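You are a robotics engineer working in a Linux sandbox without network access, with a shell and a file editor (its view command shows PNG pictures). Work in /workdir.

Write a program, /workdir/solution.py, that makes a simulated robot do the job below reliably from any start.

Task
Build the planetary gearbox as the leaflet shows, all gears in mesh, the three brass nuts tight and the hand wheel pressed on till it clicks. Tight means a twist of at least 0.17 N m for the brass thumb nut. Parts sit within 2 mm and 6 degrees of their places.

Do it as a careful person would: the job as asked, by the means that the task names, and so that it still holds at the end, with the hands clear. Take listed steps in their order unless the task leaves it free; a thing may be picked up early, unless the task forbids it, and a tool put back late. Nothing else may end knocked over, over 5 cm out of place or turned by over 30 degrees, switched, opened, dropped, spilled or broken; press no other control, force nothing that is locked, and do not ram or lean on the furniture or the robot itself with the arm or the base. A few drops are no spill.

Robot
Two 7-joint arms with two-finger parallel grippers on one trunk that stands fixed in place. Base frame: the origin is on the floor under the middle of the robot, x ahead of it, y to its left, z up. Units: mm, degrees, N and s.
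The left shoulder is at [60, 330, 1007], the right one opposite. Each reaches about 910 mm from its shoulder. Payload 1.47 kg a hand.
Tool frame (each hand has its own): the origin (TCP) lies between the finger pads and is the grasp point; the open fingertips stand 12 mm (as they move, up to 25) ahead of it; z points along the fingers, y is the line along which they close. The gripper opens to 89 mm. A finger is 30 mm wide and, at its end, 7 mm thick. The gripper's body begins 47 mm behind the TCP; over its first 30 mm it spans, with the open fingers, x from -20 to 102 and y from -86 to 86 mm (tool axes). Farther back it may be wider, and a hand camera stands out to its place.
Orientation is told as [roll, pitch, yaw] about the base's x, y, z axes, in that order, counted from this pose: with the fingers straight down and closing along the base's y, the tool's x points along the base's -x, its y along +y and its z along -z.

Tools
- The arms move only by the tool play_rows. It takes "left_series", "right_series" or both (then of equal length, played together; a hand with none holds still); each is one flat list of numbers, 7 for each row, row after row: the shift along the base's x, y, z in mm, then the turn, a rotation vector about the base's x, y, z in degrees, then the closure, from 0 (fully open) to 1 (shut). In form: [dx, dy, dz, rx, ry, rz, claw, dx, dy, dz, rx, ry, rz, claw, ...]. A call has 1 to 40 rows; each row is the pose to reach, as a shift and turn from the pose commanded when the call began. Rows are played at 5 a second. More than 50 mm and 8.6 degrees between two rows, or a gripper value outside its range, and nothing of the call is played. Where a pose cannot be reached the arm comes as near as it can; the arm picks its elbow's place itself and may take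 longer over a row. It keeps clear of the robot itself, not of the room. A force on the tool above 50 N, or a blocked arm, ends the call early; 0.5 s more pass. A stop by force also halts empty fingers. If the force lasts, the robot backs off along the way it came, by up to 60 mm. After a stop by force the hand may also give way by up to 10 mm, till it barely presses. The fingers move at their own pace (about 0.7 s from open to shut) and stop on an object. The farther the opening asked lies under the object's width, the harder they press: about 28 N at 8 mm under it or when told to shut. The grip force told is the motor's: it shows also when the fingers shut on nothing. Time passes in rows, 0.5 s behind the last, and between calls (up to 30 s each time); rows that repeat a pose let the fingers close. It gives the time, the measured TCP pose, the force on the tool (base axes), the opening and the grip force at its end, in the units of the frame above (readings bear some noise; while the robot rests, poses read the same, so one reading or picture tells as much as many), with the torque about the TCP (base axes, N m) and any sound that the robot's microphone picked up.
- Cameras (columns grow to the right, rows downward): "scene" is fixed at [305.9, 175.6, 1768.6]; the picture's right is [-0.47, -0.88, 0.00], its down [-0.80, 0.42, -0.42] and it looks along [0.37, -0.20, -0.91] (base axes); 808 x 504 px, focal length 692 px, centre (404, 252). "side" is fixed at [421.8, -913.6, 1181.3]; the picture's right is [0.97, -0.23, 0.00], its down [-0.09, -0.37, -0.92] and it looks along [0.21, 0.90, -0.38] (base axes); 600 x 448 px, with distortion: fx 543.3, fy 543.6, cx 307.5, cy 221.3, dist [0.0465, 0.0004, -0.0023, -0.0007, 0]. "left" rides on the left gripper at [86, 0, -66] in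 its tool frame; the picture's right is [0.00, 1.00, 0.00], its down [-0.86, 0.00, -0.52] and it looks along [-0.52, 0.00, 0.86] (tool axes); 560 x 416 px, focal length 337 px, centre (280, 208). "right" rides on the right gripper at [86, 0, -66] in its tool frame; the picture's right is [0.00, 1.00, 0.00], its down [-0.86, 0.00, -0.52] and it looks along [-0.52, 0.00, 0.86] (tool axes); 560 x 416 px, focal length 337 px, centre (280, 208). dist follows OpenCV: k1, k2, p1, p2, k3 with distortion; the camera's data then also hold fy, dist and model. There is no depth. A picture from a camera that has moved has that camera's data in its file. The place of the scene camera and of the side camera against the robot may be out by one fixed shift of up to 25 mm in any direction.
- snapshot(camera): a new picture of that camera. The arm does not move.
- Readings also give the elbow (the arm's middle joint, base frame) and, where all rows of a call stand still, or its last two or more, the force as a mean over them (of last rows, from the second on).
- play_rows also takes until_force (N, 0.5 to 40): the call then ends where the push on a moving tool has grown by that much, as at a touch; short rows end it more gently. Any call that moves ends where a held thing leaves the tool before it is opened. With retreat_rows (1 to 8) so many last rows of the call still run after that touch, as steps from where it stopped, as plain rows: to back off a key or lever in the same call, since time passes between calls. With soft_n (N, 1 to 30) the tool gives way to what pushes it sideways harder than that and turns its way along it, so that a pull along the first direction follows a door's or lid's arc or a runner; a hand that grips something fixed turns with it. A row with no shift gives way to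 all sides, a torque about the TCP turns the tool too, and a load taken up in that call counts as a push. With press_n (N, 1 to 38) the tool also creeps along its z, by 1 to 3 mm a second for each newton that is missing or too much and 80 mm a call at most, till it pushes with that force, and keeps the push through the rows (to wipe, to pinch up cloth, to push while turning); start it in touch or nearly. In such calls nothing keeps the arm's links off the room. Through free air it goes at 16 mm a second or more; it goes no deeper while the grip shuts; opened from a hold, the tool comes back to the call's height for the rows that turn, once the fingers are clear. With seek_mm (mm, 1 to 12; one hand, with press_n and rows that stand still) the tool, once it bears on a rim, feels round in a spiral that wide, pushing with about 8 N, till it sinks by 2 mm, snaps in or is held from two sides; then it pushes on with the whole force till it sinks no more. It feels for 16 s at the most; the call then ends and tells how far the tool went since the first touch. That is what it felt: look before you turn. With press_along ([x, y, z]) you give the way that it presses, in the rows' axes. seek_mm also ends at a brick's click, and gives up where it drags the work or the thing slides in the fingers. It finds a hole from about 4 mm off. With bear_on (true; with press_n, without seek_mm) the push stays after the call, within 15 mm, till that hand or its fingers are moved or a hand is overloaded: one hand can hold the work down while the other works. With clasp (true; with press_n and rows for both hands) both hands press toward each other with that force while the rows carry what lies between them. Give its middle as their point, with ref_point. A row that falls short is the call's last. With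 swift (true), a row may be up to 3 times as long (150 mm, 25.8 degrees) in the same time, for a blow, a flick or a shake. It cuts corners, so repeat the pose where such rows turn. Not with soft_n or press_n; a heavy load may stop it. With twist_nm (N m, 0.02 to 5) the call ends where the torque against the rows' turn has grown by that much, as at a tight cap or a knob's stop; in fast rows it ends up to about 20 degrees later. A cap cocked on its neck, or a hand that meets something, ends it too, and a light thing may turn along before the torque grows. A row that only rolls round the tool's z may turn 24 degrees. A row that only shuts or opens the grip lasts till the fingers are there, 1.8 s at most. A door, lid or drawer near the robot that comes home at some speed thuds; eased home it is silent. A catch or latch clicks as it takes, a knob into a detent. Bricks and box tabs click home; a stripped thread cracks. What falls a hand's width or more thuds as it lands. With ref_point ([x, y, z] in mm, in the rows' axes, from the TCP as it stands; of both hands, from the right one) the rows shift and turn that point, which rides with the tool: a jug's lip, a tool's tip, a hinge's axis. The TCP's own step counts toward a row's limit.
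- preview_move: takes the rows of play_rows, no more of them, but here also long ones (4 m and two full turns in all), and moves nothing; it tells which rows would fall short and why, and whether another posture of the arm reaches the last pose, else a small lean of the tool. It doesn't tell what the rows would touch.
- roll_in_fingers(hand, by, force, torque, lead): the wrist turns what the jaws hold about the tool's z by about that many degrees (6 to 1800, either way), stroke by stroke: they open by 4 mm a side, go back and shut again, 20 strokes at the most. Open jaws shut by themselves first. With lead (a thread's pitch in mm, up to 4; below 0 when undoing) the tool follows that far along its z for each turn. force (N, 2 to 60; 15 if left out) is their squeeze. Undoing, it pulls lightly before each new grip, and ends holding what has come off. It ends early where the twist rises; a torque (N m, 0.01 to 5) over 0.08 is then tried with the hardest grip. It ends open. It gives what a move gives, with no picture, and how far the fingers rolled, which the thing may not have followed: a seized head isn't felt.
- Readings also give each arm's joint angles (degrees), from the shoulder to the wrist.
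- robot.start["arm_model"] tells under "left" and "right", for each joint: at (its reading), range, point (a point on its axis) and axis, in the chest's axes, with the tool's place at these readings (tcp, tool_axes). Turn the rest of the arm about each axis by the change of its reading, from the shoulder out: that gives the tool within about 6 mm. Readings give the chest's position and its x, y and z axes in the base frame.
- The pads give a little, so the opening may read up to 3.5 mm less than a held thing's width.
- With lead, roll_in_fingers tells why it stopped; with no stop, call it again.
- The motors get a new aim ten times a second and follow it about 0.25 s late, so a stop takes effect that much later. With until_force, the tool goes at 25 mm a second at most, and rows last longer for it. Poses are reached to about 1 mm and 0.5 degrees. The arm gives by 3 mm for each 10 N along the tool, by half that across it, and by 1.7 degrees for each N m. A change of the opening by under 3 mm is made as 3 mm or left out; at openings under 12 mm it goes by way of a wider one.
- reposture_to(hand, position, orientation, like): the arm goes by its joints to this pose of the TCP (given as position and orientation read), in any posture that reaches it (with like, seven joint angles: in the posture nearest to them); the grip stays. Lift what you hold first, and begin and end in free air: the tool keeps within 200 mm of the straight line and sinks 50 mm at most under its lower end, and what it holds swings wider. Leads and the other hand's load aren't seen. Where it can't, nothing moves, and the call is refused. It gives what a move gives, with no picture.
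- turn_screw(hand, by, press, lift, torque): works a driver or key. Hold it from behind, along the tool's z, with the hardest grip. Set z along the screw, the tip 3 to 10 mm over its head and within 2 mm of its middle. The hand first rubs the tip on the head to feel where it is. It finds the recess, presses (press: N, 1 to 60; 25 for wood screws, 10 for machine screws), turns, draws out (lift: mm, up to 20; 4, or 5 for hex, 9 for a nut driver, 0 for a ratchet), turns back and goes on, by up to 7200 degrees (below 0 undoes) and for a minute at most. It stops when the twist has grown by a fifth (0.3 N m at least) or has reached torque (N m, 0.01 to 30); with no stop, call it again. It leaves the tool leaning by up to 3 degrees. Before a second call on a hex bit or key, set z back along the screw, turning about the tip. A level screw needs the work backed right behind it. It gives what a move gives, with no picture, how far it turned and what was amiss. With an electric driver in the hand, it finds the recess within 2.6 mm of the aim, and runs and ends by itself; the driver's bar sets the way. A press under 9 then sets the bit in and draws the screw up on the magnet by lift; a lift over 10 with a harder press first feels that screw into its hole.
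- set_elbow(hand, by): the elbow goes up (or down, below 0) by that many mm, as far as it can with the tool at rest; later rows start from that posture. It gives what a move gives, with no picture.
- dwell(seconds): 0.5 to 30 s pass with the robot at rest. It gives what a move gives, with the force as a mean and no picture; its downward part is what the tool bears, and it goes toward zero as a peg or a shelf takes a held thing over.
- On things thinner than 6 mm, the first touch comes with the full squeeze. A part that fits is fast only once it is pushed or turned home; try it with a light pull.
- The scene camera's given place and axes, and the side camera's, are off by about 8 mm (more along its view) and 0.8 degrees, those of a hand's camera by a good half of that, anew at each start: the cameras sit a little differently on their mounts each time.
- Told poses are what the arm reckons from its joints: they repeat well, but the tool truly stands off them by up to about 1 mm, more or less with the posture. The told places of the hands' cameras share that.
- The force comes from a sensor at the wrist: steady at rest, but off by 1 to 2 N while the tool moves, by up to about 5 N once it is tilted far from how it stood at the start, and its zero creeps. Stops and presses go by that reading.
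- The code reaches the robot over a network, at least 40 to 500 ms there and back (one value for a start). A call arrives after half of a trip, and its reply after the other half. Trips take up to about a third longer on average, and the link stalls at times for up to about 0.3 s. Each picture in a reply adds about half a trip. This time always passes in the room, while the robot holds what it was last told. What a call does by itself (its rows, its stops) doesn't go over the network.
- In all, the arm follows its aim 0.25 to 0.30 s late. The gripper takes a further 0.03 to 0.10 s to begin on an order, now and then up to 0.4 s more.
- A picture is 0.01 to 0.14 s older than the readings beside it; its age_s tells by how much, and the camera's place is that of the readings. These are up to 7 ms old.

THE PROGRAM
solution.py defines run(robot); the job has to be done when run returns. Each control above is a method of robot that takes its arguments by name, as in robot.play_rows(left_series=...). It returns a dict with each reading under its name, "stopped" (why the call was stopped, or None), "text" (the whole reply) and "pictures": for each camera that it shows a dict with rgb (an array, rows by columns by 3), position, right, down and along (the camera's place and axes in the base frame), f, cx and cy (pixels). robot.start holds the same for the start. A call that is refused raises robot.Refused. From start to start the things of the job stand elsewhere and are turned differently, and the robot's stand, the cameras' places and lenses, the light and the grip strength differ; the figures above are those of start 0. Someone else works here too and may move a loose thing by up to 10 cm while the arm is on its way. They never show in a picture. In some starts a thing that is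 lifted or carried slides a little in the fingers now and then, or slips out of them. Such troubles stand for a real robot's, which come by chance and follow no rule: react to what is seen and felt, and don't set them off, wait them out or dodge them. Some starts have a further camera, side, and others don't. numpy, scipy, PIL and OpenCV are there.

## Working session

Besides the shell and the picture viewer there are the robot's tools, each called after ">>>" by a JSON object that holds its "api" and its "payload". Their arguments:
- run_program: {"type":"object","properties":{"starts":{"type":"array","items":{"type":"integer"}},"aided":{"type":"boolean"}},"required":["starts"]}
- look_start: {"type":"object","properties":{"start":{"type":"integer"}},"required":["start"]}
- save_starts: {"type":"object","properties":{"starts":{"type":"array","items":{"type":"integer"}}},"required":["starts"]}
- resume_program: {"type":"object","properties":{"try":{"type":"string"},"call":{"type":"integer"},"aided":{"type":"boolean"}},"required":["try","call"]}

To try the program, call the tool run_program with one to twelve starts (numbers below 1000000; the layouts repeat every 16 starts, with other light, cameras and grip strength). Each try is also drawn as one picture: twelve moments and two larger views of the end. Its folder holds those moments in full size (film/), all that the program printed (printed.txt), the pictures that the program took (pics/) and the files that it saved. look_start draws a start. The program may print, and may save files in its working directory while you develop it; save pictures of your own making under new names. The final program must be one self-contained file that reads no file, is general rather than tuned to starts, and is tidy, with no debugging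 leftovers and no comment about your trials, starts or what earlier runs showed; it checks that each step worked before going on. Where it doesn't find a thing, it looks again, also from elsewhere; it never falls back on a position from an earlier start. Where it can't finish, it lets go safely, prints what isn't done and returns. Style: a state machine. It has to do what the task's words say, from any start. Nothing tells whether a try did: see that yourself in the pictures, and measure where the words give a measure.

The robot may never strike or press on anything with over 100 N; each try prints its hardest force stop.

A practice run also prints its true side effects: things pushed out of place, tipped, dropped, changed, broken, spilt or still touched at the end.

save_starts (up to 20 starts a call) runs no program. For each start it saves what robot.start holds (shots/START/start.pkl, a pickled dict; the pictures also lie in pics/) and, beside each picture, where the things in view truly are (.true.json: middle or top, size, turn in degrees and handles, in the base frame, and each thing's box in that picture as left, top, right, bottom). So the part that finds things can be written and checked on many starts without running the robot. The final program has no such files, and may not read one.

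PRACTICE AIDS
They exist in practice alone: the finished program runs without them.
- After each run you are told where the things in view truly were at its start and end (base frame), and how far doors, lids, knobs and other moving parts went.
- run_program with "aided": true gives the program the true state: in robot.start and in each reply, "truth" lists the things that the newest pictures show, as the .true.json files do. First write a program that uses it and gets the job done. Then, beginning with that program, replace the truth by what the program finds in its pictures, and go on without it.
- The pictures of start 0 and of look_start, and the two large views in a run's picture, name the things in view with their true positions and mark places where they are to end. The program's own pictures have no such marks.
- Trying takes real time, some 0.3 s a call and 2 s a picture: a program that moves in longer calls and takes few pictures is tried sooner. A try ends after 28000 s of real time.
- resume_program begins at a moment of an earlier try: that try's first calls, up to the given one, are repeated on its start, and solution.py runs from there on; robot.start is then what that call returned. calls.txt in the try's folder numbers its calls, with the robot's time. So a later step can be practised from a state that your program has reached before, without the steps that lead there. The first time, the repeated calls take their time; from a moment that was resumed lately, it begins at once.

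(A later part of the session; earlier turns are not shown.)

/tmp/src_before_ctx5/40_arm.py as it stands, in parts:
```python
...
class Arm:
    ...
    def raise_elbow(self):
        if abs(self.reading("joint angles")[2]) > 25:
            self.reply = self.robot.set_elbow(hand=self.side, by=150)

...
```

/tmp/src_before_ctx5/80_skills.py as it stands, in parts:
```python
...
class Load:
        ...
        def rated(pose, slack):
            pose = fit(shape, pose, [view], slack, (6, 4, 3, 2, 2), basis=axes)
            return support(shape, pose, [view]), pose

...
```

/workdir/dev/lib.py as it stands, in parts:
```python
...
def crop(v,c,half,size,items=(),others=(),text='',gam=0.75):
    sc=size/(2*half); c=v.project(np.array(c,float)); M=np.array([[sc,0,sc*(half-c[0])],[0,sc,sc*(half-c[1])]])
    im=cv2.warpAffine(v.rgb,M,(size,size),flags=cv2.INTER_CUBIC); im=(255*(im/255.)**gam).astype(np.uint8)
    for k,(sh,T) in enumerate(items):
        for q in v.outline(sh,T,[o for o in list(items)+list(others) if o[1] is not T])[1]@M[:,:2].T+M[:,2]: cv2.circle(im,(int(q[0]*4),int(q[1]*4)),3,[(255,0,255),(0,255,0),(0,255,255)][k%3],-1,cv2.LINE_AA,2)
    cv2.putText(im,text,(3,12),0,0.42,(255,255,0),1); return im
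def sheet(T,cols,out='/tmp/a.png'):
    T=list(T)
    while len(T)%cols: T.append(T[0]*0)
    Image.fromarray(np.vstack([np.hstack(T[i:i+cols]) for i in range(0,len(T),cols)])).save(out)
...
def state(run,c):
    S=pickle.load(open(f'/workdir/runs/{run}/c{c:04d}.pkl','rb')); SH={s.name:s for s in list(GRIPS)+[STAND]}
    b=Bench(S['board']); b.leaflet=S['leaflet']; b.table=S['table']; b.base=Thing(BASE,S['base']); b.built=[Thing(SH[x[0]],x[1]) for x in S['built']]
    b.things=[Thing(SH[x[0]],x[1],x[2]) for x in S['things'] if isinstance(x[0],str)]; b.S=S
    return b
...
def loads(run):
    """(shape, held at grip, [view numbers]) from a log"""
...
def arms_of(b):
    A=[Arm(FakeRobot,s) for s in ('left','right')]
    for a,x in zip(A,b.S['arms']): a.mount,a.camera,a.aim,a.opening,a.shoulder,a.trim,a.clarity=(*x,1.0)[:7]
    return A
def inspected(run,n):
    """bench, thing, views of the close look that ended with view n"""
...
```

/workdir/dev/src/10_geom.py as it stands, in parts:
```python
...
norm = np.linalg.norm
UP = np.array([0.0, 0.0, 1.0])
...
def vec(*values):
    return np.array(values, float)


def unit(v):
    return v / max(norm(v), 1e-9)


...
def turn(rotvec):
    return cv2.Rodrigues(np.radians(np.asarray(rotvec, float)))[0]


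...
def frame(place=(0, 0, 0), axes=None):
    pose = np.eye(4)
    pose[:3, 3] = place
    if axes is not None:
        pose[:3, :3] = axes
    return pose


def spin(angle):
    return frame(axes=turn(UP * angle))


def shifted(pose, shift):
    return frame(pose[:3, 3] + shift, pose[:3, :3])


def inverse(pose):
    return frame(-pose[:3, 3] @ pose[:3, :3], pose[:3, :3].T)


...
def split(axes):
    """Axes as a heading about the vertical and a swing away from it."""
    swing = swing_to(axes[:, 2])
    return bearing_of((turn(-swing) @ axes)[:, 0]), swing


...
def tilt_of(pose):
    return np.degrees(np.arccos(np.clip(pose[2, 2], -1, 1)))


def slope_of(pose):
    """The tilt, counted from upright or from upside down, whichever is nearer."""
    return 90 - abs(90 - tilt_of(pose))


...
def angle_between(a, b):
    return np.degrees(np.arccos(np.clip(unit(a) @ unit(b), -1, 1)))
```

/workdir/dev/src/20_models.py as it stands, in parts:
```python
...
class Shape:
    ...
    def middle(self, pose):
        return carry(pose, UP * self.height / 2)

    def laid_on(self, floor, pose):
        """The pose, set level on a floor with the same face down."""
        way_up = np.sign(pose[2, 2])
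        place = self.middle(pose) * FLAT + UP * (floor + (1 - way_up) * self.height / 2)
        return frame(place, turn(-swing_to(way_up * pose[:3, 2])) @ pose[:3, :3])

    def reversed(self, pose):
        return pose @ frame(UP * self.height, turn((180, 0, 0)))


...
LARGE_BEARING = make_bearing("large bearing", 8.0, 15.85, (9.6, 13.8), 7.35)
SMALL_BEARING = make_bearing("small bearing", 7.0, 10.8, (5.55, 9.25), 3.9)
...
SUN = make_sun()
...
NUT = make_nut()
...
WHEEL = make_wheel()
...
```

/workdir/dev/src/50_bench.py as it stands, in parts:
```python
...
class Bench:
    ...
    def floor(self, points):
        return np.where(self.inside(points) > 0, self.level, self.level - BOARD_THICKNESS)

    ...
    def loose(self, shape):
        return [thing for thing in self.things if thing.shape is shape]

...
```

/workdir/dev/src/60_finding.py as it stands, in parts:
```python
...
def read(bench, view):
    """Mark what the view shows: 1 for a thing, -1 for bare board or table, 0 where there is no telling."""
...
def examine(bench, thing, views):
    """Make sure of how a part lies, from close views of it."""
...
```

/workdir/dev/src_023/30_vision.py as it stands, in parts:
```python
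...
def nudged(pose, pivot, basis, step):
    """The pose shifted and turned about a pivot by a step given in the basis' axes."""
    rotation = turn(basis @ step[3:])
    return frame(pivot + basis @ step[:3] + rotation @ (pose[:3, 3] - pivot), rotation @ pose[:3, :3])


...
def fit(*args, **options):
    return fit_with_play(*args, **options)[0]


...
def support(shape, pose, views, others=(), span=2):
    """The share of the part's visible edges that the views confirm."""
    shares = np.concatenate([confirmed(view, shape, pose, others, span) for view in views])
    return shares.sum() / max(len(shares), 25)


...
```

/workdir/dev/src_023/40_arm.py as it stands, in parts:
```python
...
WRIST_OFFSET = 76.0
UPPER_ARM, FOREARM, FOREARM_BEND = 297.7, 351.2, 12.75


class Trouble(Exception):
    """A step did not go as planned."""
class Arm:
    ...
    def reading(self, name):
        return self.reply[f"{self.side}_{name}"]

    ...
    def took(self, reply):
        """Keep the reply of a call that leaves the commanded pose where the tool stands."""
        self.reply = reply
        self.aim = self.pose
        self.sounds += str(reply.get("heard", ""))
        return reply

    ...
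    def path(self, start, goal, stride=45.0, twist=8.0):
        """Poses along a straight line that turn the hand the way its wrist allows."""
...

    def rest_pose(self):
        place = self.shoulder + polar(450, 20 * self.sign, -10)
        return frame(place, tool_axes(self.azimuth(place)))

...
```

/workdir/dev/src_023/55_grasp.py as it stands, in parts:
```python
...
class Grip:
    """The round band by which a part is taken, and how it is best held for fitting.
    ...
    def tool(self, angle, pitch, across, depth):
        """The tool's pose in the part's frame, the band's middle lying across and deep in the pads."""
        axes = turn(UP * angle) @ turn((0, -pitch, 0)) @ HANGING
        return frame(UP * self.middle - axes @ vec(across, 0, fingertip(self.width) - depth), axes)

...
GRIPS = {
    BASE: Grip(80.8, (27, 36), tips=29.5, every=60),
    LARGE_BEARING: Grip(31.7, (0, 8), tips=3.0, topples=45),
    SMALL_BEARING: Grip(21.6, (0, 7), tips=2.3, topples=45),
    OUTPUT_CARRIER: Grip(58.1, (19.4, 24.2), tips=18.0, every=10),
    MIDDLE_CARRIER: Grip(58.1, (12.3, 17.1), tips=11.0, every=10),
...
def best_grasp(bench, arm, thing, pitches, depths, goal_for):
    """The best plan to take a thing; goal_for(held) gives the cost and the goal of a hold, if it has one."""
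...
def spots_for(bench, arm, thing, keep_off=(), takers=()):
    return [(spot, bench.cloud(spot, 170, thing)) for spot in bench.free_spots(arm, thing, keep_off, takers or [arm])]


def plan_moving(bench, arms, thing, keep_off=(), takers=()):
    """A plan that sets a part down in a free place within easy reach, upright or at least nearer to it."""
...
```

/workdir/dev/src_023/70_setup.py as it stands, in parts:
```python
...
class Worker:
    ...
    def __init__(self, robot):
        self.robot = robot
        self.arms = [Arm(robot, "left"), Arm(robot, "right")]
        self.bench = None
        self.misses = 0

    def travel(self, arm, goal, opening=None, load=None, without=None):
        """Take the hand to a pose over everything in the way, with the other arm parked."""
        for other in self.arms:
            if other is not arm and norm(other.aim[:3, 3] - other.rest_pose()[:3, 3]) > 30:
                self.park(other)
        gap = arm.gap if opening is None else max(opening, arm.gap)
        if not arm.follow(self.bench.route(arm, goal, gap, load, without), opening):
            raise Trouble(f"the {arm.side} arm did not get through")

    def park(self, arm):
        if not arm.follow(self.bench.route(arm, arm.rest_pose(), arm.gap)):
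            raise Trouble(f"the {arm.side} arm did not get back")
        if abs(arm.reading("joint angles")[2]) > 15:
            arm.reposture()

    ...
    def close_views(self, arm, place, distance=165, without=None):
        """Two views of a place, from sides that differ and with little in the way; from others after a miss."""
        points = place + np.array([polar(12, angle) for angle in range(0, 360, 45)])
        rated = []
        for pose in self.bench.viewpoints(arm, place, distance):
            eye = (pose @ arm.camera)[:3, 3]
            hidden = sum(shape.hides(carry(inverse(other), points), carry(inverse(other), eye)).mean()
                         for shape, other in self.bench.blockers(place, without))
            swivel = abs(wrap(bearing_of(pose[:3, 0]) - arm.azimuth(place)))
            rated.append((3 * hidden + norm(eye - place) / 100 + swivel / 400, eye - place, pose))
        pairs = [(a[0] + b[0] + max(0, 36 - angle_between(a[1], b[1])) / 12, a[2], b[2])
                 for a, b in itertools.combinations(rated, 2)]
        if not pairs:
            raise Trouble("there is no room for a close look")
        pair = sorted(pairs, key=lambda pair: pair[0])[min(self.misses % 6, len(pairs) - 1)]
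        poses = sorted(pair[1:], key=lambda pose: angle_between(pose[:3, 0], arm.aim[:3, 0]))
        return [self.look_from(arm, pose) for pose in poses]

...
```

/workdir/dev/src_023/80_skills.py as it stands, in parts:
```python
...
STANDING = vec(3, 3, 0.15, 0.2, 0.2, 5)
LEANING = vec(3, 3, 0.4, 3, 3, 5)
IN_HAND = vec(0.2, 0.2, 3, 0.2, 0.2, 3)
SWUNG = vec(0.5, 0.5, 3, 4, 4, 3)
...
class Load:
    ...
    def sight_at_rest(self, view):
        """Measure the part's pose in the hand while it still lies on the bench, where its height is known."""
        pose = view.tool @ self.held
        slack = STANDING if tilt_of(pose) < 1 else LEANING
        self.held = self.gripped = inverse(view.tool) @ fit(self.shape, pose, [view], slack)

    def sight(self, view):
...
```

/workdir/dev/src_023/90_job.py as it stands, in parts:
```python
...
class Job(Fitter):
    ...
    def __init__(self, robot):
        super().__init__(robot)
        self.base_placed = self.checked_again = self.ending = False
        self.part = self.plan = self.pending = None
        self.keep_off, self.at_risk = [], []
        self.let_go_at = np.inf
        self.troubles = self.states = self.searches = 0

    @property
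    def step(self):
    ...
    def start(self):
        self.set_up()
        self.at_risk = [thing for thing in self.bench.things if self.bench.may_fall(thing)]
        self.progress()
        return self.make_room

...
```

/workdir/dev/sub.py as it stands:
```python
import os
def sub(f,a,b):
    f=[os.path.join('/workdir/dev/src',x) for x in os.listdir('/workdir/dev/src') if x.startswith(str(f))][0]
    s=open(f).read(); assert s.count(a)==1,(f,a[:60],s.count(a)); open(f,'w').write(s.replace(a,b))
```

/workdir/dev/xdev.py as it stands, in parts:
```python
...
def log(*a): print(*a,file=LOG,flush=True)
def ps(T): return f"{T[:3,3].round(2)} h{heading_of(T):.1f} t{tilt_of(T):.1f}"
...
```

```bash
cd /workdir/dev; cat > /tmp/e.py <<'E'
from sub import sub
sub(60,"self.standing = slope_of(self.pose) < 0.1","self.standing = (slope_of(self.pose) if shape in TOP_HEAVY else tilt_of(self.pose)) < 0.1")
sub(60,"SHINY = (LARGE_BEARING, SMALL_BEARING, SUN)\n","SHINY = (LARGE_BEARING, SMALL_BEARING, SUN)\nTOP_HEAVY = (NUT, WHEEL)\n")
sub(60,'''    if not (match.standing and match.support > 0.7):
        rivals''','''    if shape in TOP_HEAVY or not (match.standing and match.support > 0.7):
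        rivals''')
E
PYTHONPATH=. python3 /tmp/e.py; ./py <<'E'
for run in sorted(os.path.basename(d) for d in glob.glob('/workdir/runs/02[23]_*')):
    out=[]; L=open(f'/workdir/runs/{run}/log.txt').read().split('\n')
    for k,l in enumerate(L):
        m=re.match(r'\s+held0 v(\d+) \[([-\d\. ]+)\] p([-\d.]+) r([-\d.]+) h([-\d.]+)',l)
        g=re.match(r'\s+grip (nut|hand wheel)',L[k-1]) if m else None
        if not g: continue
        sh=NUT if g.group(1)=='nut' else WHEEL
        p,r,h=map(float,m.groups()[2:]); 
        if abs(p)>90: continue
        z=unit(vec(np.tan(np.radians(p)),np.tan(np.radians(r)),-1)); x=vec(np.cos(np.radians(h)),-np.sin(np.radians(h)),0); x=unit(x-z*(x@z))
        v=rv(run,int(m.group(1))); P=v.tool@frame(np.array(m.group(2).split(),float),np.c_[x,np.cross(z,x),z])
        if tilt_of(P)>3: continue
        if P[2,3]<737: P=fit(sh,shifted(P,UP*(739.6-P[2,3])),[v],STANDING); out.append('SUNK')
        F=max((fit(sh,sh.reversed(P)@spin(a),[v],STANDING) for a in (0,10,20)),key=lambda q:support(sh,q,[v]))
        out.append(f"{sh.name[0]}{support(sh,P,[v]):.2f}/{support(sh,F,[v]):.2f}")
    print(run,*out)
E
```

```text
022_start33 n0.72/0.19 n0.83/0.22 n0.80/0.24 n0.71/0.19 h0.74/0.22
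022_start34 n0.79/0.33 n0.76/0.24 n0.69/0.23 n0.77/0.22 h0.83/0.27
022_start37 n0.76/0.29 n0.78/0.27 n0.75/0.27 h0.77/0.22
022_start38 n0.83/0.24 n0.75/0.20 n0.71/0.24 h0.88/0.23 h0.83/0.23 h0.81/0.22
022_start39 n0.81/0.21 n0.77/0.18 n0.76/0.23 n0.72/0.21 h0.66/0.22
022_start40 n0.88/0.27 n0.80/0.26 n0.85/0.27 n0.82/0.27 n0.81/0.26
022_start41 n0.75/0.22 n0.85/0.36 n0.75/0.25 h0.60/0.18
022_start42 n0.78/0.19 n0.76/0.21 n0.81/0.21 h0.85/0.24
022_start43 n0.73/0.21 n0.75/0.24 n0.67/0.24
022_start46 n0.80/0.42 n0.74/0.25 n0.76/0.25
022_start47 n0.76/0.22 n0.75/0.25 n0.77/0.21 h0.66/0.24
023_start48 n0.80/0.24 n0.66/0.34 n0.77/0.32 h0.74/0.24
023_start50 n0.76/0.22 n0.76/0.29 n0.76/0.28 h0.83/0.24
023_start51 n0.76/0.21 n0.72/0.18 n0.77/0.20 n0.74/0.26
023_start52 n0.83/0.26 n0.80/0.22 n0.76/0.22 n0.63/0.20 h0.61/0.21 h0.67/0.23
023_start54 n0.75/0.36 n0.82/0.34 n0.90/0.38 h0.49/0.27
023_start57 n0.85/0.24 n0.81/0.25 n0.86/0.25 n0.80/0.24 h0.61/0.19
023_start58 n0.77/0.24 SUNK n0.40/0.77
023_start60 n0.74/0.22 n0.76/0.24 n0.73/0.33 h0.50/0.18
023_start61 n0.75/0.24 n0.79/0.20 n0.72/0.18 n0.74/0.22 h0.84/0.23
023_start62 n0.72/0.26 n0.79/0.23 n0.79/0.24 h0.84/0.21
023_start63 n0.78/0.23 n0.70/0.21 n0.78/0.21 h0.85/0.23
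```

```bash
cd /workdir/dev; cat > /tmp/e.py <<'E'
from sub import sub
sub(80,'''        pose = view.tool @ self.held
        slack = STANDING if tilt_of(pose) < 1 else LEANING
        self.held = self.gripped = inverse(view.tool) @ fit(self.shape, pose, [view], slack)
''','''        shape, pose = self.shape, view.tool @ self.held
        slack = STANDING if slope_of(pose) < 1 else LEANING
        poses = [fit(shape, pose, [view], slack)]
        if shape in TOP_HEAVY and slope_of(pose) < 3:
            poses.append(fit(shape, shape.reversed(pose), [view], slack))
        pose = max(poses, key=lambda pose: support(shape, pose, [view]))
        self.held = self.gripped = inverse(view.tool) @ pose
        if pose is not poses[0]:
            raise Trouble(f"the {shape.name} lies the other way up")
''')
sub(40,'''    def rest_pose(self):''','''    def raise_elbow(self):
        """The elbow creeps outward and down as the arm works. Bring it back up while the tool stays."""
        for _ in range(2):
            if abs(self.reading("joint angles")[2]) > ELBOW_CREEP:
                self.took(self.robot.set_elbow(hand=self.side, by=300))

    def rest_pose(self):''')
sub(40,"FOREARM_BEND = 297.7, 351.2, 12.75\n","FOREARM_BEND = 297.7, 351.2, 12.75\nELBOW_CREEP = 35.0\n")
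sub(70,'''        gap = arm.gap if opening is None else max(opening, arm.gap)
''','''        if load is None:
            arm.raise_elbow()
        gap = arm.gap if opening is None else max(opening, arm.gap)
''')
sub(70,'''    def park(self, arm):
''','''    def park(self, arm):
        arm.raise_elbow()
''')
sub(70,"        self.misses = 0\n","        self.misses = self.troubles = 0\n")
sub(70,"from others after a miss.","from others after a mishap.")
sub(70,"min(self.misses % 6, len(pairs) - 1)","min((self.misses + self.troubles) % 6, len(pairs) - 1)")
sub(90,"        self.troubles = self.states = self.searches = 0\n\n    @property","        self.states = self.searches = 0\n\n    @property")
E
PYTHONPATH=. python3 /tmp/e.py; sed -n 322,425p ../runs/023_start57/log.txt | grep -v -E "^       |settled|^  box" | cut -c1-170
```

```text
  lowered 0.3 lat [ 0.2 -0. ] mouth [0. 0.] 0.0 F [-0.2 -0.2  2.6]
CHECK 503 t1301 check cover
  float v167 [-0.3 -0.2]h43.1
  SEATED cover v167 [ 0.3 -0.2  0.7] h-0.2 t0.9 s0.69 f0.93 d0.3
  float v167 [-0.3 -0.2]h23.1
CHECK 507 t1306 choose small bearing
  inspect small bearing v169 [531.49 -38.63 748.11] h-8.9 t84.4
CHECK 511 t1316 plan_move small bearing
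CHECK 511 t1316 move_part small bearing
TROUBLE move_part the small bearing is no longer where it was [20, -12]
CHECK 514 t1341 recover small bearing
CHECK 524 t1368 review small bearing
  float v174 [1.1 0.9]h-51.6
CHECK 527 t1380 choose small bearing
  inspect small bearing v176 [532.65 -37.39 750.78] h152.2 t86.4
CHECK 532 t1396 plan_move small bearing
CHECK 532 t1396 move_part small bearing
  !stop t1421.4 p[517.8  -35.9  777.86] F[-0.3 -0.1 -1.2] M[0.02, -0.07, 0.0] g30.5/0.0 stopped in row 9 (left hand): the force on the tool changed  
TROUBLE move_part the hand met something on its way to the small bearing [23, 3]
CHECK 537 t1421 recover small bearing
CHECK 546 t1448 review small bearing
  float v181 [ 1.3 -0. ]h56.7
CHECK 550 t1462 choose small bearing
  inspect small bearing v183 [526.31 -37.4  750.63] h168.3 t89.1
CHECK 555 t1478 plan_move small bearing
  inspect nut v185 [618.31 -54.7  753.  ] h0.5 t0.0
CHECK 559 t1499 move_part small bearing
  grip nut right g23.5 F[ 0.1  0.3 -0.6] [ 0.27 -0.   30.65] p-0.4 r0.0 h-30.2
  held0 v187 [-0.35 -0.27 30.65] p-0.4 r-0.0 h-30.2 0.85
  !stop t1515.3 p[ 620.3  -125.7   783.46] F[0.3 0.5 0. ] M[-0.09, 0.03, -0.02] g23.5/25.2 stopped in row 10 (right hand): the force on the tool change 
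CHECK 569 t1518 choose small bearing
  inspect small bearing v189 [532.83 -37.71 750.6 ] h164.2 t86.3
CHECK 573 t1526 plan_move small bearing
CHECK 573 t1526 move_part small bearing
  grip small bearing left g20.9 F[-2.   0.7  4.3] [-14.11   0.01  27.95] p69.7 r-0.1 h-37.2
  held0 v191 [-12.99   0.32  27.46] p75.3 r-2.3 h-45.2 0.73
  !stop t1563.7 p[554.2  -90.8  778.96] F[-0.1  0.5 -1.9] M[0.01, -0.23, -0.05] g20.9/23.5 stopped in row 10 (left hand): the force on the tool changed 
CHECK 585 t1567 choose small bearing
  inspect small bearing v193 [574.13 -88.96 753.  ] h-9.2 t0.0
CHECK 591 t1586 fetch small bearing
  grip small bearing left g22.1 F[-0.7  0.2 -1.1] [ 0.2  -0.   26.66] p0.2 r0.0 h30.0
  held0 v195 [ 0.31  0.21 26.66] p0.2 r0.0 h30.0 0.58
CHECK 598 t1626 fit_part small bearing
  held v196 [ 0.64  0.68 26.31] p-5.1 r-1.6 h30.1 0.68
  held v197 [ 0.62  0.55 25.93] p-5.1 r-1.6 h30.1 0.64
  held v198 [ 0.62  0.54 25.94] p-5.1 r-1.6 h30.1 0.63
  !stop t1645.2 p[602.9   55.5  867.86] F[-1.   0.2 -0.4] M[0.02, -0.1, -0.02] g22.1/25.8 stopped in row 32 (left hand): the force on the tool changed 
  lowered 7.3 lat [0.8 0.1] mouth [ 1.3 -0. ] 0.0 F [-1.   0.2 -0.4]
  !stop t1661.2 p[603.1   55.9  868.06] F[-0.8  0.3 -0.5] M[0.0, -0.09, 0.0] g22.1/25.4 stopped in row 36 (left hand): the force on the tool changed 
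  lowered 7.5 lat [1.  0.4] mouth [ 2.  -0.5] 0.0 F [-0.8  0.3 -0.5]
  !stop t1677.3 p[603.2   55.2  867.56] F[-0.8  0.4  0. ] M[-0.03, -0.1, 0.01] g22.1/25.3 stopped in row 36 (left hand): the force on the tool changed 
  lowered 7.0 lat [ 0.8 -0.3] mouth [0.5 0.4] 0.0 F [-0.8  0.4  0. ]
  !stop t1693.5 p[602.4   54.8  867.76] F[-0.9  0.6  0.4] M[-0.03, -0.09, -0.01] g22.1/25.9 stopped in row 37 (left hand): the force on the tool changed 
  lowered 7.2 lat [ 0.3 -0.6] mouth [ 0.9 -0.7] 0.0 F [-0.9  0.6  0.4]
  !stop t1709.7 p[602.5   55.5  867.86] F[-0.8  0.3 -0.6] M[-0.06, -0.12, -0.01] g22.1/25.6 stopped in row 36 (left hand): the force on the tool changed 
  lowered 7.3 lat [0.4 0.2] mouth [1.7 0.7] 0.0 F [-0.8  0.3 -0.6]
  !stop t1722.5 p[602.7   55.8  867.96] F[-0.5  0.3  0.1] M[0.0, -0.01, 0.0] g22.1/25.2 stopped in row 37 (left hand): the force on the tool changed 
  lowered 7.4 lat [0.6 0.3] mouth [ 2.8 -0.9] 0.0 F [-0.5  0.3  0.1]
  !stop t1735.0 p[602.2   55.9  867.76] F[-0.3  0.  -0.4] M[0.03, -0.02, -0.01] g22.1/25.9 stopped in row 36 (left hand): the force on the tool changed 
  lowered 7.2 lat [-0.1  0.5] mouth [-0.3  0.9] 0.0 F [-0.3  0.  -0.4]
  !stop t1747.7 p[602.5   55.3  867.66] F[-0.8  0.9 -0.5] M[-0.08, -0.08, 0.0] g22.1/26.4 stopped in row 36 (left hand): the force on the tool changed 
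  lowered 7.0 lat [ 0.5 -0.3] mouth [ 1.3 -0. ] 0.0 F [-0.8  0.9 -0.5]
TROUBLE fit_part the small bearing does not go in [17, 1]
CHECK 632 t1752 recover small bearing
  !stop t1760.1 p[583.9  198.   780.56] F[-0.8  0.1 -0.9] M[0.02, -0.09, 0.0] g22.1/25.5 stopped in row 10 (left hand): the force on the tool changed 
CHECK 645 t1777 review small bearing
  float v202 [1.3 0.2]h43.5
CHECK 647 t1783 choose small bearing
  inspect small bearing v204 [581.65 199.2  753.  ] h16.1 t0.0
CHECK 651 t1790 fetch small bearing
  grip small bearing left g22.1 F[ 0.1  0.7 -1.2] [ 0.4  -0.01 26.85] p-0.3 r0.2 h30.1
  held0 v206 [ 0.67  0.34 26.85] p-0.3 r0.2 h30.1 0.52
CHECK 657 t1810 fit_part small bearing
```

```bash
cd /workdir/dev; sed -n 425,436p ../runs/023_start57/log.txt | cut -c1-150; ./py <<'E'
T=[]
for run in ('023_start57',):
  for sh,held,ns in loads(run):
    if sh is not SMALL_BEARING or not ns: continue
    for n in (ns[0]-1,ns[0],ns[-1]):
        v=rv(run,n); P=v.tool@held
        A=fit(sh,P,[v],IN_HAND); B=fit(sh,nudged(P,sh.middle(P),np.eye(3),np.r_[0,0,0,v.tool[:3,1]*8]),[v],SWUNG); C=fit(sh,nudged(P,sh.middle(P),np.eye(3),np.r_[0,0,0,v.tool[:3,1]*-8]),[v],SWUNG)
        B=max(B,C,key=lambda q:support(sh,q,[v]))
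        T+=[crop(v,sh.middle(P),52,300,[(sh,A)],text=f'{n} {support(sh,A,[v]):.2f}'),crop(v,sh.middle(P),52,300,[(sh,B)],text=f'{support(sh,B,[v]):.2f} {angle_between(A[:3,2],B[:3,2]):.1f}')]
sheet(T,6)
E
```

```text
CHECK 657 t1810 fit_part small bearing
  held v207 [ 0.66  0.33 26.84] p-0.3 r0.2 h30.1 0.66
  box [207] [601.02  56.49 753.52] h0.4 t0.0 0.54
  settled [-0.23  0.24 -0.1 ]
  held v208 [ 0.66  0.42 26.99] p-0.3 r0.2 h30.1 0.64
  box [208] [600.91  56.39 753.41] h0.4 t0.0 0.54
  lowered 4.9 lat [0.9 0.2] mouth [1.3 0.2] 0.0 F [-0.3  0.3  0.4]
CHECK 665 t1832 check small bearing
  box [210] [601.25  56.44 753.39] h0.4 t0.0 0.60
  float v210 
  SEATED small bearing v210 [0.5 0.2 1. ] h-0.0 t0.4 s0.75 f0.99 d0.3
  float v210 
```

View /tmp/a.png

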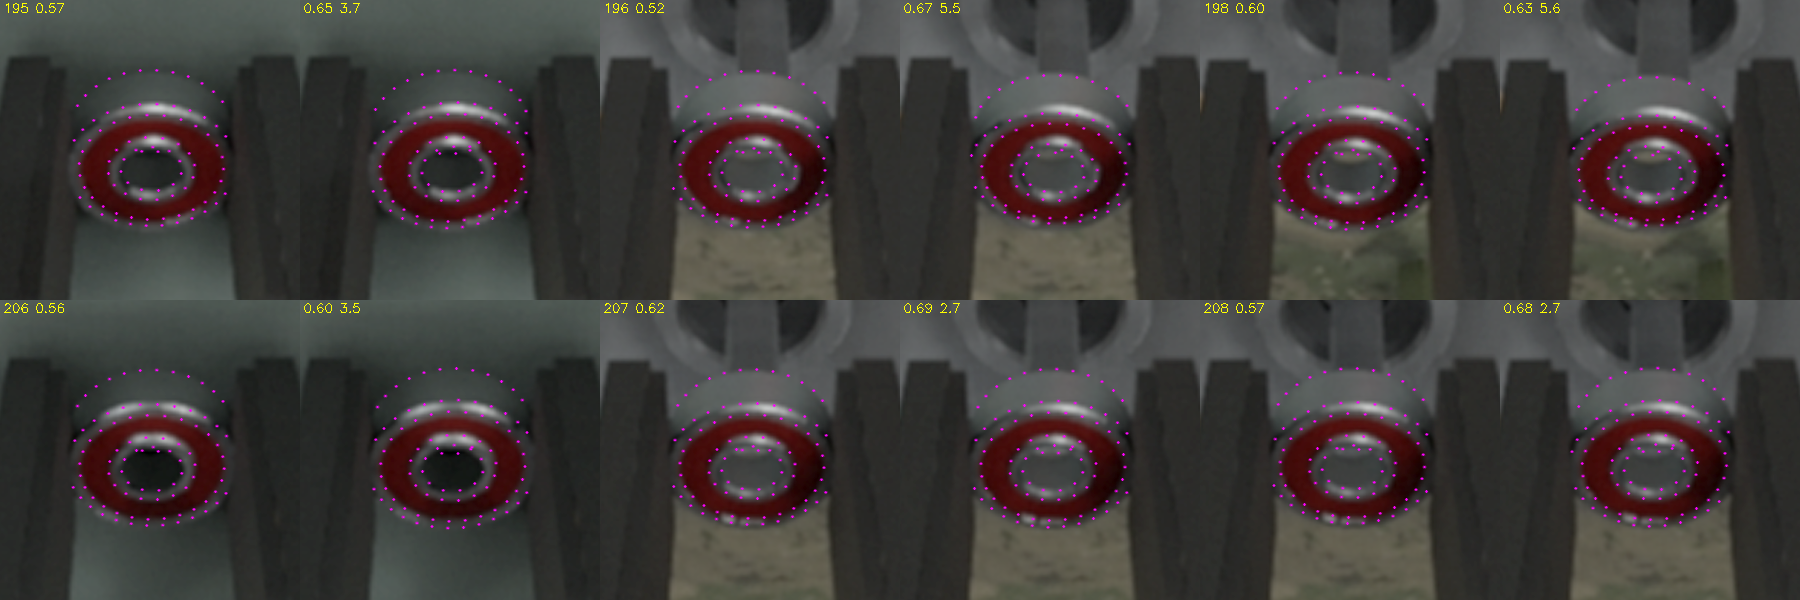

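```bash
cd /workdir/dev; python3 - <<'E'
import re,glob
for d in sorted(glob.glob('/workdir/runs/02[23]_*')+glob.glob('/workdir/runs/019_*')+glob.glob('/workdir/runs/021_*')):
    try: L=open(d+'/log.txt').read().split('\n')
    except: continue
    name=None
    for k,l in enumerate(L):
        m=re.match(r'\s+grip (.*?) (left|right)',l)
        if m: name=m.group(1); p0=None; done=False
        m=re.match(r'\s+held(0?) v(\d+) \[([-\d\. ]+)\] p([-\d.]+) r([-\d.]+) h([-\d.]+) ([\d.]+)',l)
        if m:
            p,r=float(m.group(4)),float(m.group(5)); 
            if m.group(1): p0=(p,r,m.group(3),m.group(7)); continue
            if p0 and not done and ((p-p0[0])**2+(r-p0[1])**2)**.5>1.2:
                done=True; low=[]
                for x in L[k:]:
                    if x.startswith('CHECK') : break
                    if 'lowered' in x: low.append(x.split()[1])
                    if 'TROUBLE' in x: low.append(x[17:50])
                print(d[14:],name,'v'+m.group(2),f'dp{p-p0[0]:.1f} dr{r-p0[1]:.1f}','['+p0[2]+'] ->['+m.group(3)+']',p0[3],m.group(7),low)
E
```

```text
022_start33 spacer v208 dp-5.8 dr0.8 [ 0.24 -0.31 28.14] ->[ 0.79  0.13 27.85] 0.64 0.72 ['9.1', '-0.1']
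022_start34 large bearing v36 dp3.3 dr-0.2 [-5.15 -0.08 27.64] ->[-5.49  0.09 29.77] 0.71 0.77 ['4.6']
022_start34 spacer v242 dp1.2 dr0.4 [ 0.07 -0.27 29.09] ->[-0.01  0.23 28.27] 0.80 0.74 ['-0.3']
022_start38 nut v222 dp-0.9 dr-1.2 [ 0.15 -0.34 30.02] ->[ 0.77 -0.16 30.55] 0.75 0.80 []
022_start39 nut v202 dp1.2 dr0.1 [-0.44 -0.24 30.52] ->[ 0.09 -0.25 30.27] 0.80 0.84 []
022_start39 nut v235 dp1.2 dr0.4 [ 0.59 -0.2  30.67] ->[ 0.58  0.1  30.72] 0.72 0.93 []
022_start39 hand wheel v252 dp2.0 dr-2.2 [ 0.45  0.27 32.32] ->[-0.27  0.64 32.44] 0.66 0.74 ['1.1']
022_start40 small bearing v188 dp3.3 dr1.2 [-10.81   0.28  27.32] ->[-11.16   0.3   26.77] 0.69 0.87 ['5.5']
022_start40 nut v227 dp1.1 dr-0.9 [-0.22  0.45 30.67] ->[-0.3   0.01 30.36] 0.82 0.92 []
022_start41 small bearing v167 dp-4.7 dr-0.3 [ 1.85 -0.35 26.89] ->[ 2.03 -0.37 26.27] 0.61 0.70 ['20.8', '6.9', '6.8', '7.2', '7.2', '7.1', '7.2', '7.1', 'the small bearing does not go in ']
022_start41 small bearing v178 dp-5.5 dr0.3 [ 0.12 -0.68 27.28] ->[ 0.54 -0.32 27.66] 0.57 0.67 ['4.9']
022_start41 nut v210 dp-1.4 dr-1.0 [-1.78 -0.29 29.65] ->[-1.58 -0.4  30.02] 0.76 0.83 []
022_start41 spacer v224 dp-6.2 dr1.3 [-0.84 -0.24 29.16] ->[-0.26 -0.85 29.21] 0.61 0.76 ['0.3']
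022_start42 planet v60 dp-2.4 dr0.8 [-0.37  0.42 28.77] ->[ 0.05  0.45 28.93] 0.72 0.75 ['0.1']
022_start43 small bearing v158 dp2.2 dr-1.2 [-10.55  -0.29  27.01] ->[-10.84   0.25  26.54] 0.75 0.79 ['5.9']
022_start46 planet v49 dp-1.0 dr1.3 [ 0.4   0.03 28.72] ->[ 0.61 -0.18 28.92] 0.81 0.73 ['0.5']
022_start46 planet v57 dp2.1 dr0.9 [-7.56 -0.44 28.86] ->[-7.98 -0.49 28.8 ] 0.64 0.66 ['0.9']
022_start46 planet v91 dp-2.3 dr-0.5 [ 0.13  0.17 29.17] ->[ 0.25 -0.07 29.06] 0.69 0.71 ['1.0']
022_start46 nut v185 dp1.2 dr0.9 [-0.53  0.03 30.54] ->[-0.05  0.35 30.52] 0.74 0.83 []
022_start47 spacer v223 dp3.6 dr0.3 [-11.75   0.36  29.02] ->[-11.66   0.13  28.32] 0.68 0.72 ['1.0']
023_start50 planet v60 dp-2.6 dr-0.7 [ 0.34  0.65 28.57] ->[ 0.7   0.69 29.46] 0.71 0.67 ['-0.4']
023_start50 nut v207 dp-1.8 dr0.4 [-3.74  0.08 30.84] ->[-3.42 -0.11 30.76] 0.75 0.77 []
023_start50 nut v216 dp-2.9 dr-0.4 [-0.05  0.67 30.57] ->[ 0.23 -0.07 30.01] 0.75 1.01 []
023_start50 nut v230 dp-1.5 dr1.0 [ 0.64  0.55 30.45] ->[ 0.6   0.06 29.7 ] 0.76 0.99 []
023_start52 planet v117 dp-1.4 dr-0.5 [ 0.09  0.54 28.7 ] ->[ 0.09  0.19 29.34] 0.69 0.75 ['1.0']
023_start52 hand wheel v242 dp-1.3 dr0.6 [ 0.77 -0.25 31.79] ->[ 1.1   0.17 30.16] 0.66 0.59 ['0.3']
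023_start54 hand wheel v230 dp1.7 dr-0.1 [-0.48 -0.21 32.38] ->[-0.65  0.09 31.16] 0.50 0.80 ['6.9', '8.1', '0.6']
023_start57 output carrier v44 dp5.7 dr-0.5 [-4.04 -0.1  40.4 ] ->[-4.5   0.56 40.45] 0.55 0.46 ['3.8']
023_start57 small bearing v196 dp-5.3 dr-1.6 [ 0.31  0.21 26.66] ->[ 0.64  0.68 26.31] 0.58 0.68 ['7.3', '7.5', '7.0', '7.2', '7.3', '7.4', '7.2', '7.0', 'the small bearing does not go in ']
023_start57 nut v235 dp-0.8 dr1.3 [-2.76 -0.33 30.24] ->[-2.22  0.21 30.21] 0.79 0.85 []
023_start57 hand wheel v257 dp2.3 dr0.3 [-0.92 -0.23 31.83] ->[-0.6  -0.18 31.76] 0.61 0.72 ['0.0']
023_start58 planet v60 dp-2.3 dr0.5 [ 0.43  0.35 28.52] ->[ 0.83  0.46 28.73] 0.70 0.72 ['0.4']
023_start60 planet v61 dp1.7 dr-0.1 [-10.33  -0.32  29.57] ->[-10.54   0.18  29.25] 0.66 0.68 ['0.7']
023_start60 hand wheel v206 dp1.8 dr0.1 [-0.04  0.13 32.09] ->[-0.1   0.08 31.08] 0.48 0.77 ['6.6', '7.4', '0.3']
023_start62 spacer v204 dp-5.3 dr-0.3 [-0.29  0.02 28.55] ->[ 0.31 -0.26 28.12] 0.76 0.78 ['0.3']
023_start63 planet v64 dp-4.4 dr0.0 [-0.7  -0.54 29.19] ->[-0.12 -0.57 28.82] 0.77 0.69 ['0.7']
023_start63 planet v113 dp-1.9 dr0.6 [-0.41 -0.81 29.33] ->[-0.53 -0.73 29.94] 0.61 0.69 ['1.0']
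023_start63 nut v206 dp1.5 dr0.6 [-0.05 -0.35 30.81] ->[ 0.32  0.03 30.98] 0.78 0.74 []
023_start63 spacer v215 dp3.9 dr-0.1 [-12.07  -0.5   28.91] ->[-12.25  -0.68  28.96] 0.61 0.60 ['-0.8']
```

```bash
cd /workdir/dev; cat > /tmp/e.py <<'E'
from sub import sub
sub(80,'''            oddness = 0.03 * bool(twist) + 0.05 * bool(rise) + 0.08 * bool(pitch)
            rated.append((support(shape, pose, [view]) - oddness, pose))
''','''            oddness = 0.03 * bool(twist) + 0.05 * bool(rise) + 0.08 * bool(pitch)
            if not pitch or shape.size * norm(pose[:3, 2] - start[:3, 2]) > LEAST_SWING:
                rated.append((support(shape, pose, [view]) - oddness, pose))
''')
sub(80,"PROBES = ","LEAST_SWING = 1.3\nPROBES = ")
E
PYTHONPATH=. python3 /tmp/e.py; sed -n 286,330p ../runs/023_start62/log.txt | grep -v -E "^       |settled|^  box" | cut -c1-170; cat t_sight2.py
```

```text
  held v148 [ 0.51 -0.2  32.7 ] p0.7 r0.3 h104.8 0.63
  held v149 [ 0.41 -0.07 32.64] p0.7 r0.3 h104.8 0.63
  lowered 0.4 lat [ 0.4 -0.4] mouth [0. 0.] 0.0 F [-0.4 -1.9  2.6]
CHECK 450 t1239 check cover
  float v151 [-0.1 -0.1]h38.0
  SEATED cover v151 [ 0.1 -0.1  0.9] h-0.1 t0.6 s0.68 f0.92 d0.1
  float v151 [-0.1 -0.1]h35.1
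CHECK 454 t1244 choose small bearing
  inspect small bearing v153 [522.36  97.66 739.3 ] h0.2 t0.0
CHECK 459 t1262 plan_move small bearing
  inspect input sun v155 None
TROUBLE plan_move there is no way to take the small bearing [33, 13]
CHECK 467 t1309 recover small bearing
CHECK 478 t1339 review small bearing
  float v161 [-0.  -0.3]h6.8
CHECK 481 t1351 choose small bearing
  inspect small bearing v163 [522.61  97.69 739.3 ] h0.2 t0.0
CHECK 486 t1367 fetch small bearing
  grip small bearing right g21.3 F[-0.3 -2.2 -0.3] [ 4.8   0.02 27.33] p-0.1 r-0.3 h-0.1
  held0 v165 [ 5.1  -0.18 27.34] p-0.1 r-0.3 h-0.1 0.56
CHECK 494 t1406 fit_part small bearing
  held v166 [ 5.13 -0.08 27.28] p-0.1 r-0.3 h-0.1 0.72
  held v167 [ 5.13 -0.31 27.47] p-0.1 r-0.3 h-0.1 0.73
  held v168 [ 5.12 -0.19 27.16] p-0.1 r-0.3 h-0.1 0.74
  !stop t1436.8 p[617.6  -43.   867.24] F[-0.4 -2.1  0.2] M[0.31, -0.06, 0.0] g21.3/24.0 stopped in row 32 (right hand): the force on the tool change 
  lowered 5.2 lat [0.2 0.4] mouth [-0.  -0.3] 0.0 F [-0.4 -2.1  0.2]
CHECK 506 t1440 check small bearing
  float v170 
  SEATED small bearing v170 [0.2 0.1 1. ] h-0.2 t1.0 s0.91 f1.00 d0.3
  float v170 
CHECK 510 t1444 choose nut
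exec(open('/workdir/dev/t_twist.py').read().split("t0=time")[0])
class A: pose=np.eye(4)
for run in sys.argv[1:]:
    out=[]
    for l in open(f'/workdir/runs/{run}/log.txt'):
        m=re.match(r'\s+grip (.*?) (left|right) g',l)
        if m: out.append([SH[m.group(1)],None,[]])
        m=re.match(r'\s+held0 v(\d+) \[([-\d\. ]+)\] p([-\d.]+) r([-\d.]+) h([-\d.]+)',l)
        if m: out[-1][1]=parse(m.groups()[1:]); out[-1].append(int(m.group(1)))
        m=re.match(r'\s+held v(\d+) \[([-\d\. ]+)\] p([-\d.]+) r([-\d.]+) h([-\d.]+)',l)
        if m: out[-1][2].append((int(m.group(1)),parse(m.groups()[1:])))
        if 'does not show in the hand' in l: out[-1][2].append((out[-1][3]+1,out[-1][1]))
    for sh,held,vs,*_ in out:
        if not sh.period or not vs: continue
        L=Load(A,sh,held)
        for n,old in vs:
            v=rv(run,n); L.sight(v); d=inverse(old)@L.held
            if norm(d[:3,3])>0.7 or norm(rotvec_of(d[:3,:3]))>1.5: print(run,sh.name,n,d[:3,3].round(1),rotvec_of(d[:3,:3]).round(1),'%.2f -> %.2f'%(support(sh,v.tool@old,[v]),support(sh,v.tool@L.held,[v])))
```

```bash
cd /workdir/dev; ls ../runs/023_start62/c0*.pkl | tail -12 | tr '\n' ' '; ./py <<'E'
import time
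b=state('023_start62',510); A=arms_of(b)
w=b.loose(WHEEL)[0]; print(ps(w.pose))
GRIPS[WHEEL].rests=(90,)
for place in (w.middle, vec(600,150,0), vec(480,-100,0), vec(720,-200,0)):
    fl=float(b.floor(place))
    w.pose=WHEEL.laid_on(fl,frame(place,turn((180,0,0)))); t=time.time()
    p=plan_moving(b,A,w); print(ps(w.pose),p and (p.arm.side,round(p.cost,2),round(180-tilt_of(p.tool)),ps(p.rest@inverse(p.tool)@w.pose)),round(time.time()-t,1))
    if p:
        w.pose=p.rest@inverse(p.tool)@w.pose; p=plan_moving(b,A,w); print('   then',p and (p.arm.side,round(p.cost,2),round(180-tilt_of(p.tool)),ps(p.rest@inverse(p.tool)@w.pose)))
E
```

```text
../runs/023_start62/c0598.pkl ../runs/023_start62/c0602.pkl ../runs/023_start62/c0611.pkl ../runs/023_start62/c0617.pkl ../runs/023_start62/c0623.pkl ../runs/023_start62/c0634.pkl ../runs/023_start62/c0638.pkl ../runs/023_start62/c0642.pkl ../runs/023_start62/c0648.pkl ../runs/023_start62/c0655.pkl ../runs/023_start62/c0659.pkl ../runs/023_start62/c0672.pkl [618.81 204.7  753.3 ] h121.5 t0.0
[618.81 204.7  772.8 ] h0.0 t180.0 None 1.1
[600.  150.  772.8] h0.0 t180.0 None 1.5
[ 480.  -100.   758.8] h0.0 t180.0 None 2.8
[ 720.  -200.   772.8] h0.0 t180.0 None 0.9
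```

```bash
cd /workdir/dev; cat > /tmp/e.py <<'E'
from sub import sub
sub(55,"WHEEL: Grip(46.0, (10.2, 19.5), tips=9.0, every=30, first=15, topples=10),","WHEEL: Grip(46.0, (10.2, 19.5), tips=9.0, every=30, first=15, topples=10, rests=(90,)),")
sub(55,'''    for arm in arms:
        spots = spots_for(bench, arm, thing, keep_off, [] if arm in takers else takers)
        plans.append(best_grasp(bench, arm, thing, range(-175, 180, 5), (0, -1.5, -3, 2),''','''    depths = (0, -1.5, -3, 2) if tilt_of(thing.pose) < 150 else (0, -1.5, -3, -4.5)
    for arm in arms:
        spots = spots_for(bench, arm, thing, keep_off, [] if arm in takers else takers)
        plans.append(best_grasp(bench, arm, thing, range(-175, 180, 5), depths,''')
E
PYTHONPATH=. python3 /tmp/e.py; ./py <<'E'
import time
b=state('023_start62',510); A=arms_of(b)
w=b.loose(WHEEL)[0]; print(ps(w.pose))
for place in (w.middle, vec(600,150,0), vec(480,-100,0), vec(720,-200,0)):
    fl=float(b.floor(place))
    w.pose=WHEEL.laid_on(fl,frame(place,turn((180,0,0)))); t=time.time()
    p=plan_moving(b,A,w); print(ps(w.pose),p and (p.arm.side,round(p.cost,2),round(180-tilt_of(p.tool)),ps(p.rest@inverse(p.tool)@w.pose)),round(time.time()-t,1))
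    if p:
        w.pose=p.rest@inverse(p.tool)@w.pose; p=plan_moving(b,A,w); print('   then',p and (p.arm.side,round(p.cost,2),round(180-tilt_of(p.tool)),ps(p.rest@inverse(p.tool)@w.pose)))
for run,n in (('023_start58',191),('023_start63',168),('022_start37',180),('022_start42',199),('022_start47',175)):
    b,t,V=inspected(run,n); A=arms_of(b); r=examine(b,t,V); p=plan_moving(b,A,t); print(run,r,ps(t.pose),p and (p.arm.side,round(p.cost,2),round(180-tilt_of(p.tool)),hs if 0 else ps(inverse(p.tool)@t.pose),ps(p.rest@inverse(p.tool)@t.pose)))
E
cat t_find.py | head -30
```

```text
[618.81 204.7  753.3 ] h121.5 t0.0
[618.81 204.7  772.8 ] h0.0 t180.0 ('left', np.float64(13.62), 30, '[615.62 183.02 777.  ] h-178.8 t90.0') 1.2
   then ('left', np.float64(2.46), 60, '[617.95 192.49 753.3 ] h-43.8 t0.0')
[600.  150.  772.8] h0.0 t180.0 ('left', np.float64(13.61), 30, '[598.03 153.27 777.  ] h115.8 t90.0') 2.3
   then ('left', np.float64(6.48), 36, '[595.11 144.86 754.12] h85.8 t5.0')
[ 480.  -100.   758.8] h0.0 t180.0 ('right', np.float64(13.62), 35, '[ 595.98 -212.16  776.99] h-16.9 t90.0') 4.6
   then ('right', np.float64(7.93), 31, '[ 637.85 -228.9   754.95] h-4.9 t10.0')
[ 720.  -200.   772.8] h0.0 t180.0 ('right', np.float64(13.82), 30, '[ 691.71 -210.26  776.98] h101.3 t90.0') 1.4
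   then ('right', np.float64(3.9), 15, '[ 696.18 -203.55  754.95] h101.3 t10.0')
023_start58 True [ 633.89 -323.    753.8 ] h93.7 t180.0 None
023_start63 True [515.32  27.53 753.9 ] h66.6 t180.0 None
022_start37 True [ 518.14 -247.92  753.9 ] h-75.4 t180.0 None
022_start42 True [ 633.96 -323.4   753.6 ] h161.4 t180.0 None
022_start47 True [513.68  26.36 753.9 ] h64.4 t180.0 None
from lib import *
for s in map(int,sys.argv[1:]):
    b,V=survey(s); t0=time.time()
    t1=time.time(); update(b,V); t2=time.time()
    left=list(b.things); bad=[]
    for t in truth(s)[1:]:
        sh=NAMES[t['name']]; t['centre']=vec(*t['centre'])-(polar(6.5,t['yaw']+90) if sh.radius>45 else 0); c=min([x for x in left if x.shape is sh],key=lambda x:norm(x.middle-t['centre']),default=None)
        if c is None or norm(c.middle-t['centre'])>(6 if sh.radius>28 else 3): bad.append(f"MISS {sh.name} {t['centre'].round()} {None if c is None else c.middle.round()}")
        else: left.remove(c)
    print(s,'table',b.table.ravel()[[0,1,3]]+b.board[[0,1,1],3].round(),f'upd {t2-t1:.0f}s',bad,'|',[f"{x.shape.name[:6]}{x.middle.round().astype(int)}t{tilt_of(x.pose):.0f}{'?' if x.doubt else ''}" for x in left][:12],flush=True)
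    pickle.dump((b.board,b.leaflet,b.base.pose,[(x.shape.name,x.pose,x.doubt) for x in b.things]),open(f'/workdir/dev/found{s}.pkl','wb'))
```

```bash
cd /workdir/dev; for r in 023_start63:168 022_start37:180 022_start42:199 022_start47:175; do grep -A14 "inspect nut v${r#*:} " ../runs/${r%:*}/log.txt | grep -E "inspect|grip|held0|stop t|TROUB" | cut -c1-130; echo; done; grep -n "def gripper_boxes" -B12 -A25 src/20_models.py
```

```text
  inspect nut v168 [514.97  27.35 754.46] h101.5 t177.8
  grip nut right g23.5 F[2.2 1.7 0.2] [-2.73 -0.   18.4 ] p-125.1 r0.0 h59.8
  held0 v170 [-2.48 -0.6  18.92] p-123.0 r-0.2 h60.9 0.72
  !stop t1499.4 p[589.7   45.3  784.55] F[1.7 1.  0.2] M[-0.16, 0.2, -0.06] g23.5/24.0 stopped in row 10 (right hand): the force o
  inspect nut v172 [593.8   37.71 766.91] h-6.8 t91.7
  grip nut right g23.1 F[ 1.1  0.9 -0.7] [ 9.25  0.   26.8 ] p-74.7 r-0.0 h-104.7
  held0 v174 [ 9.6  -0.28 27.29] p-70.6 r0.0 h-108.2 0.66
  !stop t1583.8 p[592.3   40.1  784.95] F[2.4 1.1 0. ] M[-0.17, 0.23, -0.14] g23.1/24.9 stopped in row 10 (right hand): the force 

  inspect nut v180 [ 518.46 -248.13  754.97] h-132.1 t177.2
  grip nut right g24.0 F[ 1.1 -0.2  0.3] [-5.21  0.01 14.94] p165.3 r-0.1 h-75.6
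  held0 v182 [-5.9 -0.1 14.9] p166.3 r0.5 h-75.7 0.58
  !stop t1639.9 p[ 595.3  -112.    781.01] F[ 1.5 -0.4  0. ] M[0.08, 0.13, 0.17] g24.0/24.3 stopped in row 9 (right hand): the for
  inspect nut v184 [ 594.51 -103.58  766.51] h-10.9 t90.7
  grip nut left g23.2 F[ 1.  -0.1 -0.5] [ 9.6   0.01 22.93] p-79.8 r-0.1 h84.1
  held0 v186 [ 9.91 -1.   23.18] p-77.7 r1.6 h84.6 0.65
  !stop t1711.8 p[710.3  153.2  784.68] F[ 1.  -0.4 -0.1] M[0.04, 0.18, -0.1] g23.2/23.9 stopped in row 10 (left hand): the force 

  inspect nut v199 [ 634.23 -323.83  754.98] h136.4 t177.8
  grip nut right g24.1 F[-0.5  0.1 -0.7] [-4.97 -0.01 14.54] p165.0 r0.1 h31.0
  held0 v201 [-4.79 -0.02 14.44] p163.9 r0.7 h31.0 0.70
  !stop t1885.7 p[ 695.   -253.2   780.76] F[1.2 0.2 0. ] M[0.02, 0.01, 0.09] g24.1/24.5 stopped in row 10 (right hand): the force
  inspect nut v203 [ 704.19 -249.2   766.34] h-0.2 t90.3
  grip nut right g23.5 F[-0.2  0.2 -0.9] [-14.23  -0.04  26.27] p74.9 r0.3 h-75.6
  held0 v205 [-14.2    0.26  26.23] p76.1 r-0.3 h-76.2 0.82
  !stop t1924.4 p[ 695.   -253.8   781.26] F[ 1.   0.3 -0.1] M[0.03, 0.0, 0.09] g23.5/23.8 stopped in row 9 (right hand): the forc

  inspect nut v175 [513.71  25.94 755.01] h7.8 t178.0
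  grip nut right g23.1 F[-1.6 -1.7  1.6] [-3.84 -0.01 19.24] p-125.1 r0.1 h-90.0
  held0 v177 [-3.89 -0.18 19.16] p-125.7 r-0.1 h-90.1 0.79
  inspect nut v179 [594.1   35.35 766.83] h17.2 t91.0
  grip nut right g23.1 F[ 0.2 -0.2  0.8] [12.4  -0.04 23.61] p-74.9 r0.3 h-93.7
  held0 v181 [13.75 -0.51 23.93] p-74.2 r0.5 h-93.7 0.65
  !stop t1514.7 p[594.5   35.8  785.48] F[-0.9 -0.6  0.7] M[0.11, -0.1, 0.07] g23.1/24.8 stopped in row 9 (right hand): the force 
  inspect nut v183 [596.31  31.86 757.58] h22.1 t38.9

305-NUT = make_nut()
306-SPACER = make_tube("spacer", 10.0, 7.4, 4.05, chamfer=0.5)
307-STAND = make_tube("stand", 20.0, 15.0, 7.8)
308-WHEEL = make_wheel()
309-
310-
311-def fingertip(gap):
312-    """How far the fingertips stand ahead of the TCP at an opening."""
313-    return np.interp(gap, (0, 12.8, 26.8, 44.8, 66.8, 78, 89), (25, 25.4, 25.1, 23.4, 19.6, 16.4, 12.2))
314-
315-
316-@functools.lru_cache(maxsize=64)
317:def gripper_boxes(gap):
318-    """The hand as boxes in the tool frame, each as (low corner, high corner); the camera is last."""
319-    tip, y = fingertip(gap), gap / 2
320-    finger = [(15, y, y + 7, tip - 40, tip), (7.5, y + 7, y + 13, tip - 45, tip - 9),
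321-              (13.5, y + 3, y + 19, tip - 53, tip - 39)]
322-    finger += [(7, y + 3, y + 19 + 10 * k, tip - 60 - 8 * k, tip - 37 - 7.5 * k) for k in (1, 2, 3)]
323-    boxes = [((-x, min(s * a, s * b), low), (x, max(s * a, s * b), high))
324-             for x, a, b, low, high in finger for s in (1, -1)]
325-    boxes += [((-28, -53, -110), (28, 53, -46)), ((-55, -45, -250), (45, 45, -80)),
326-              ((20, -48, -95), (104, 48, -53))]
327-    return np.array(boxes, float)
```

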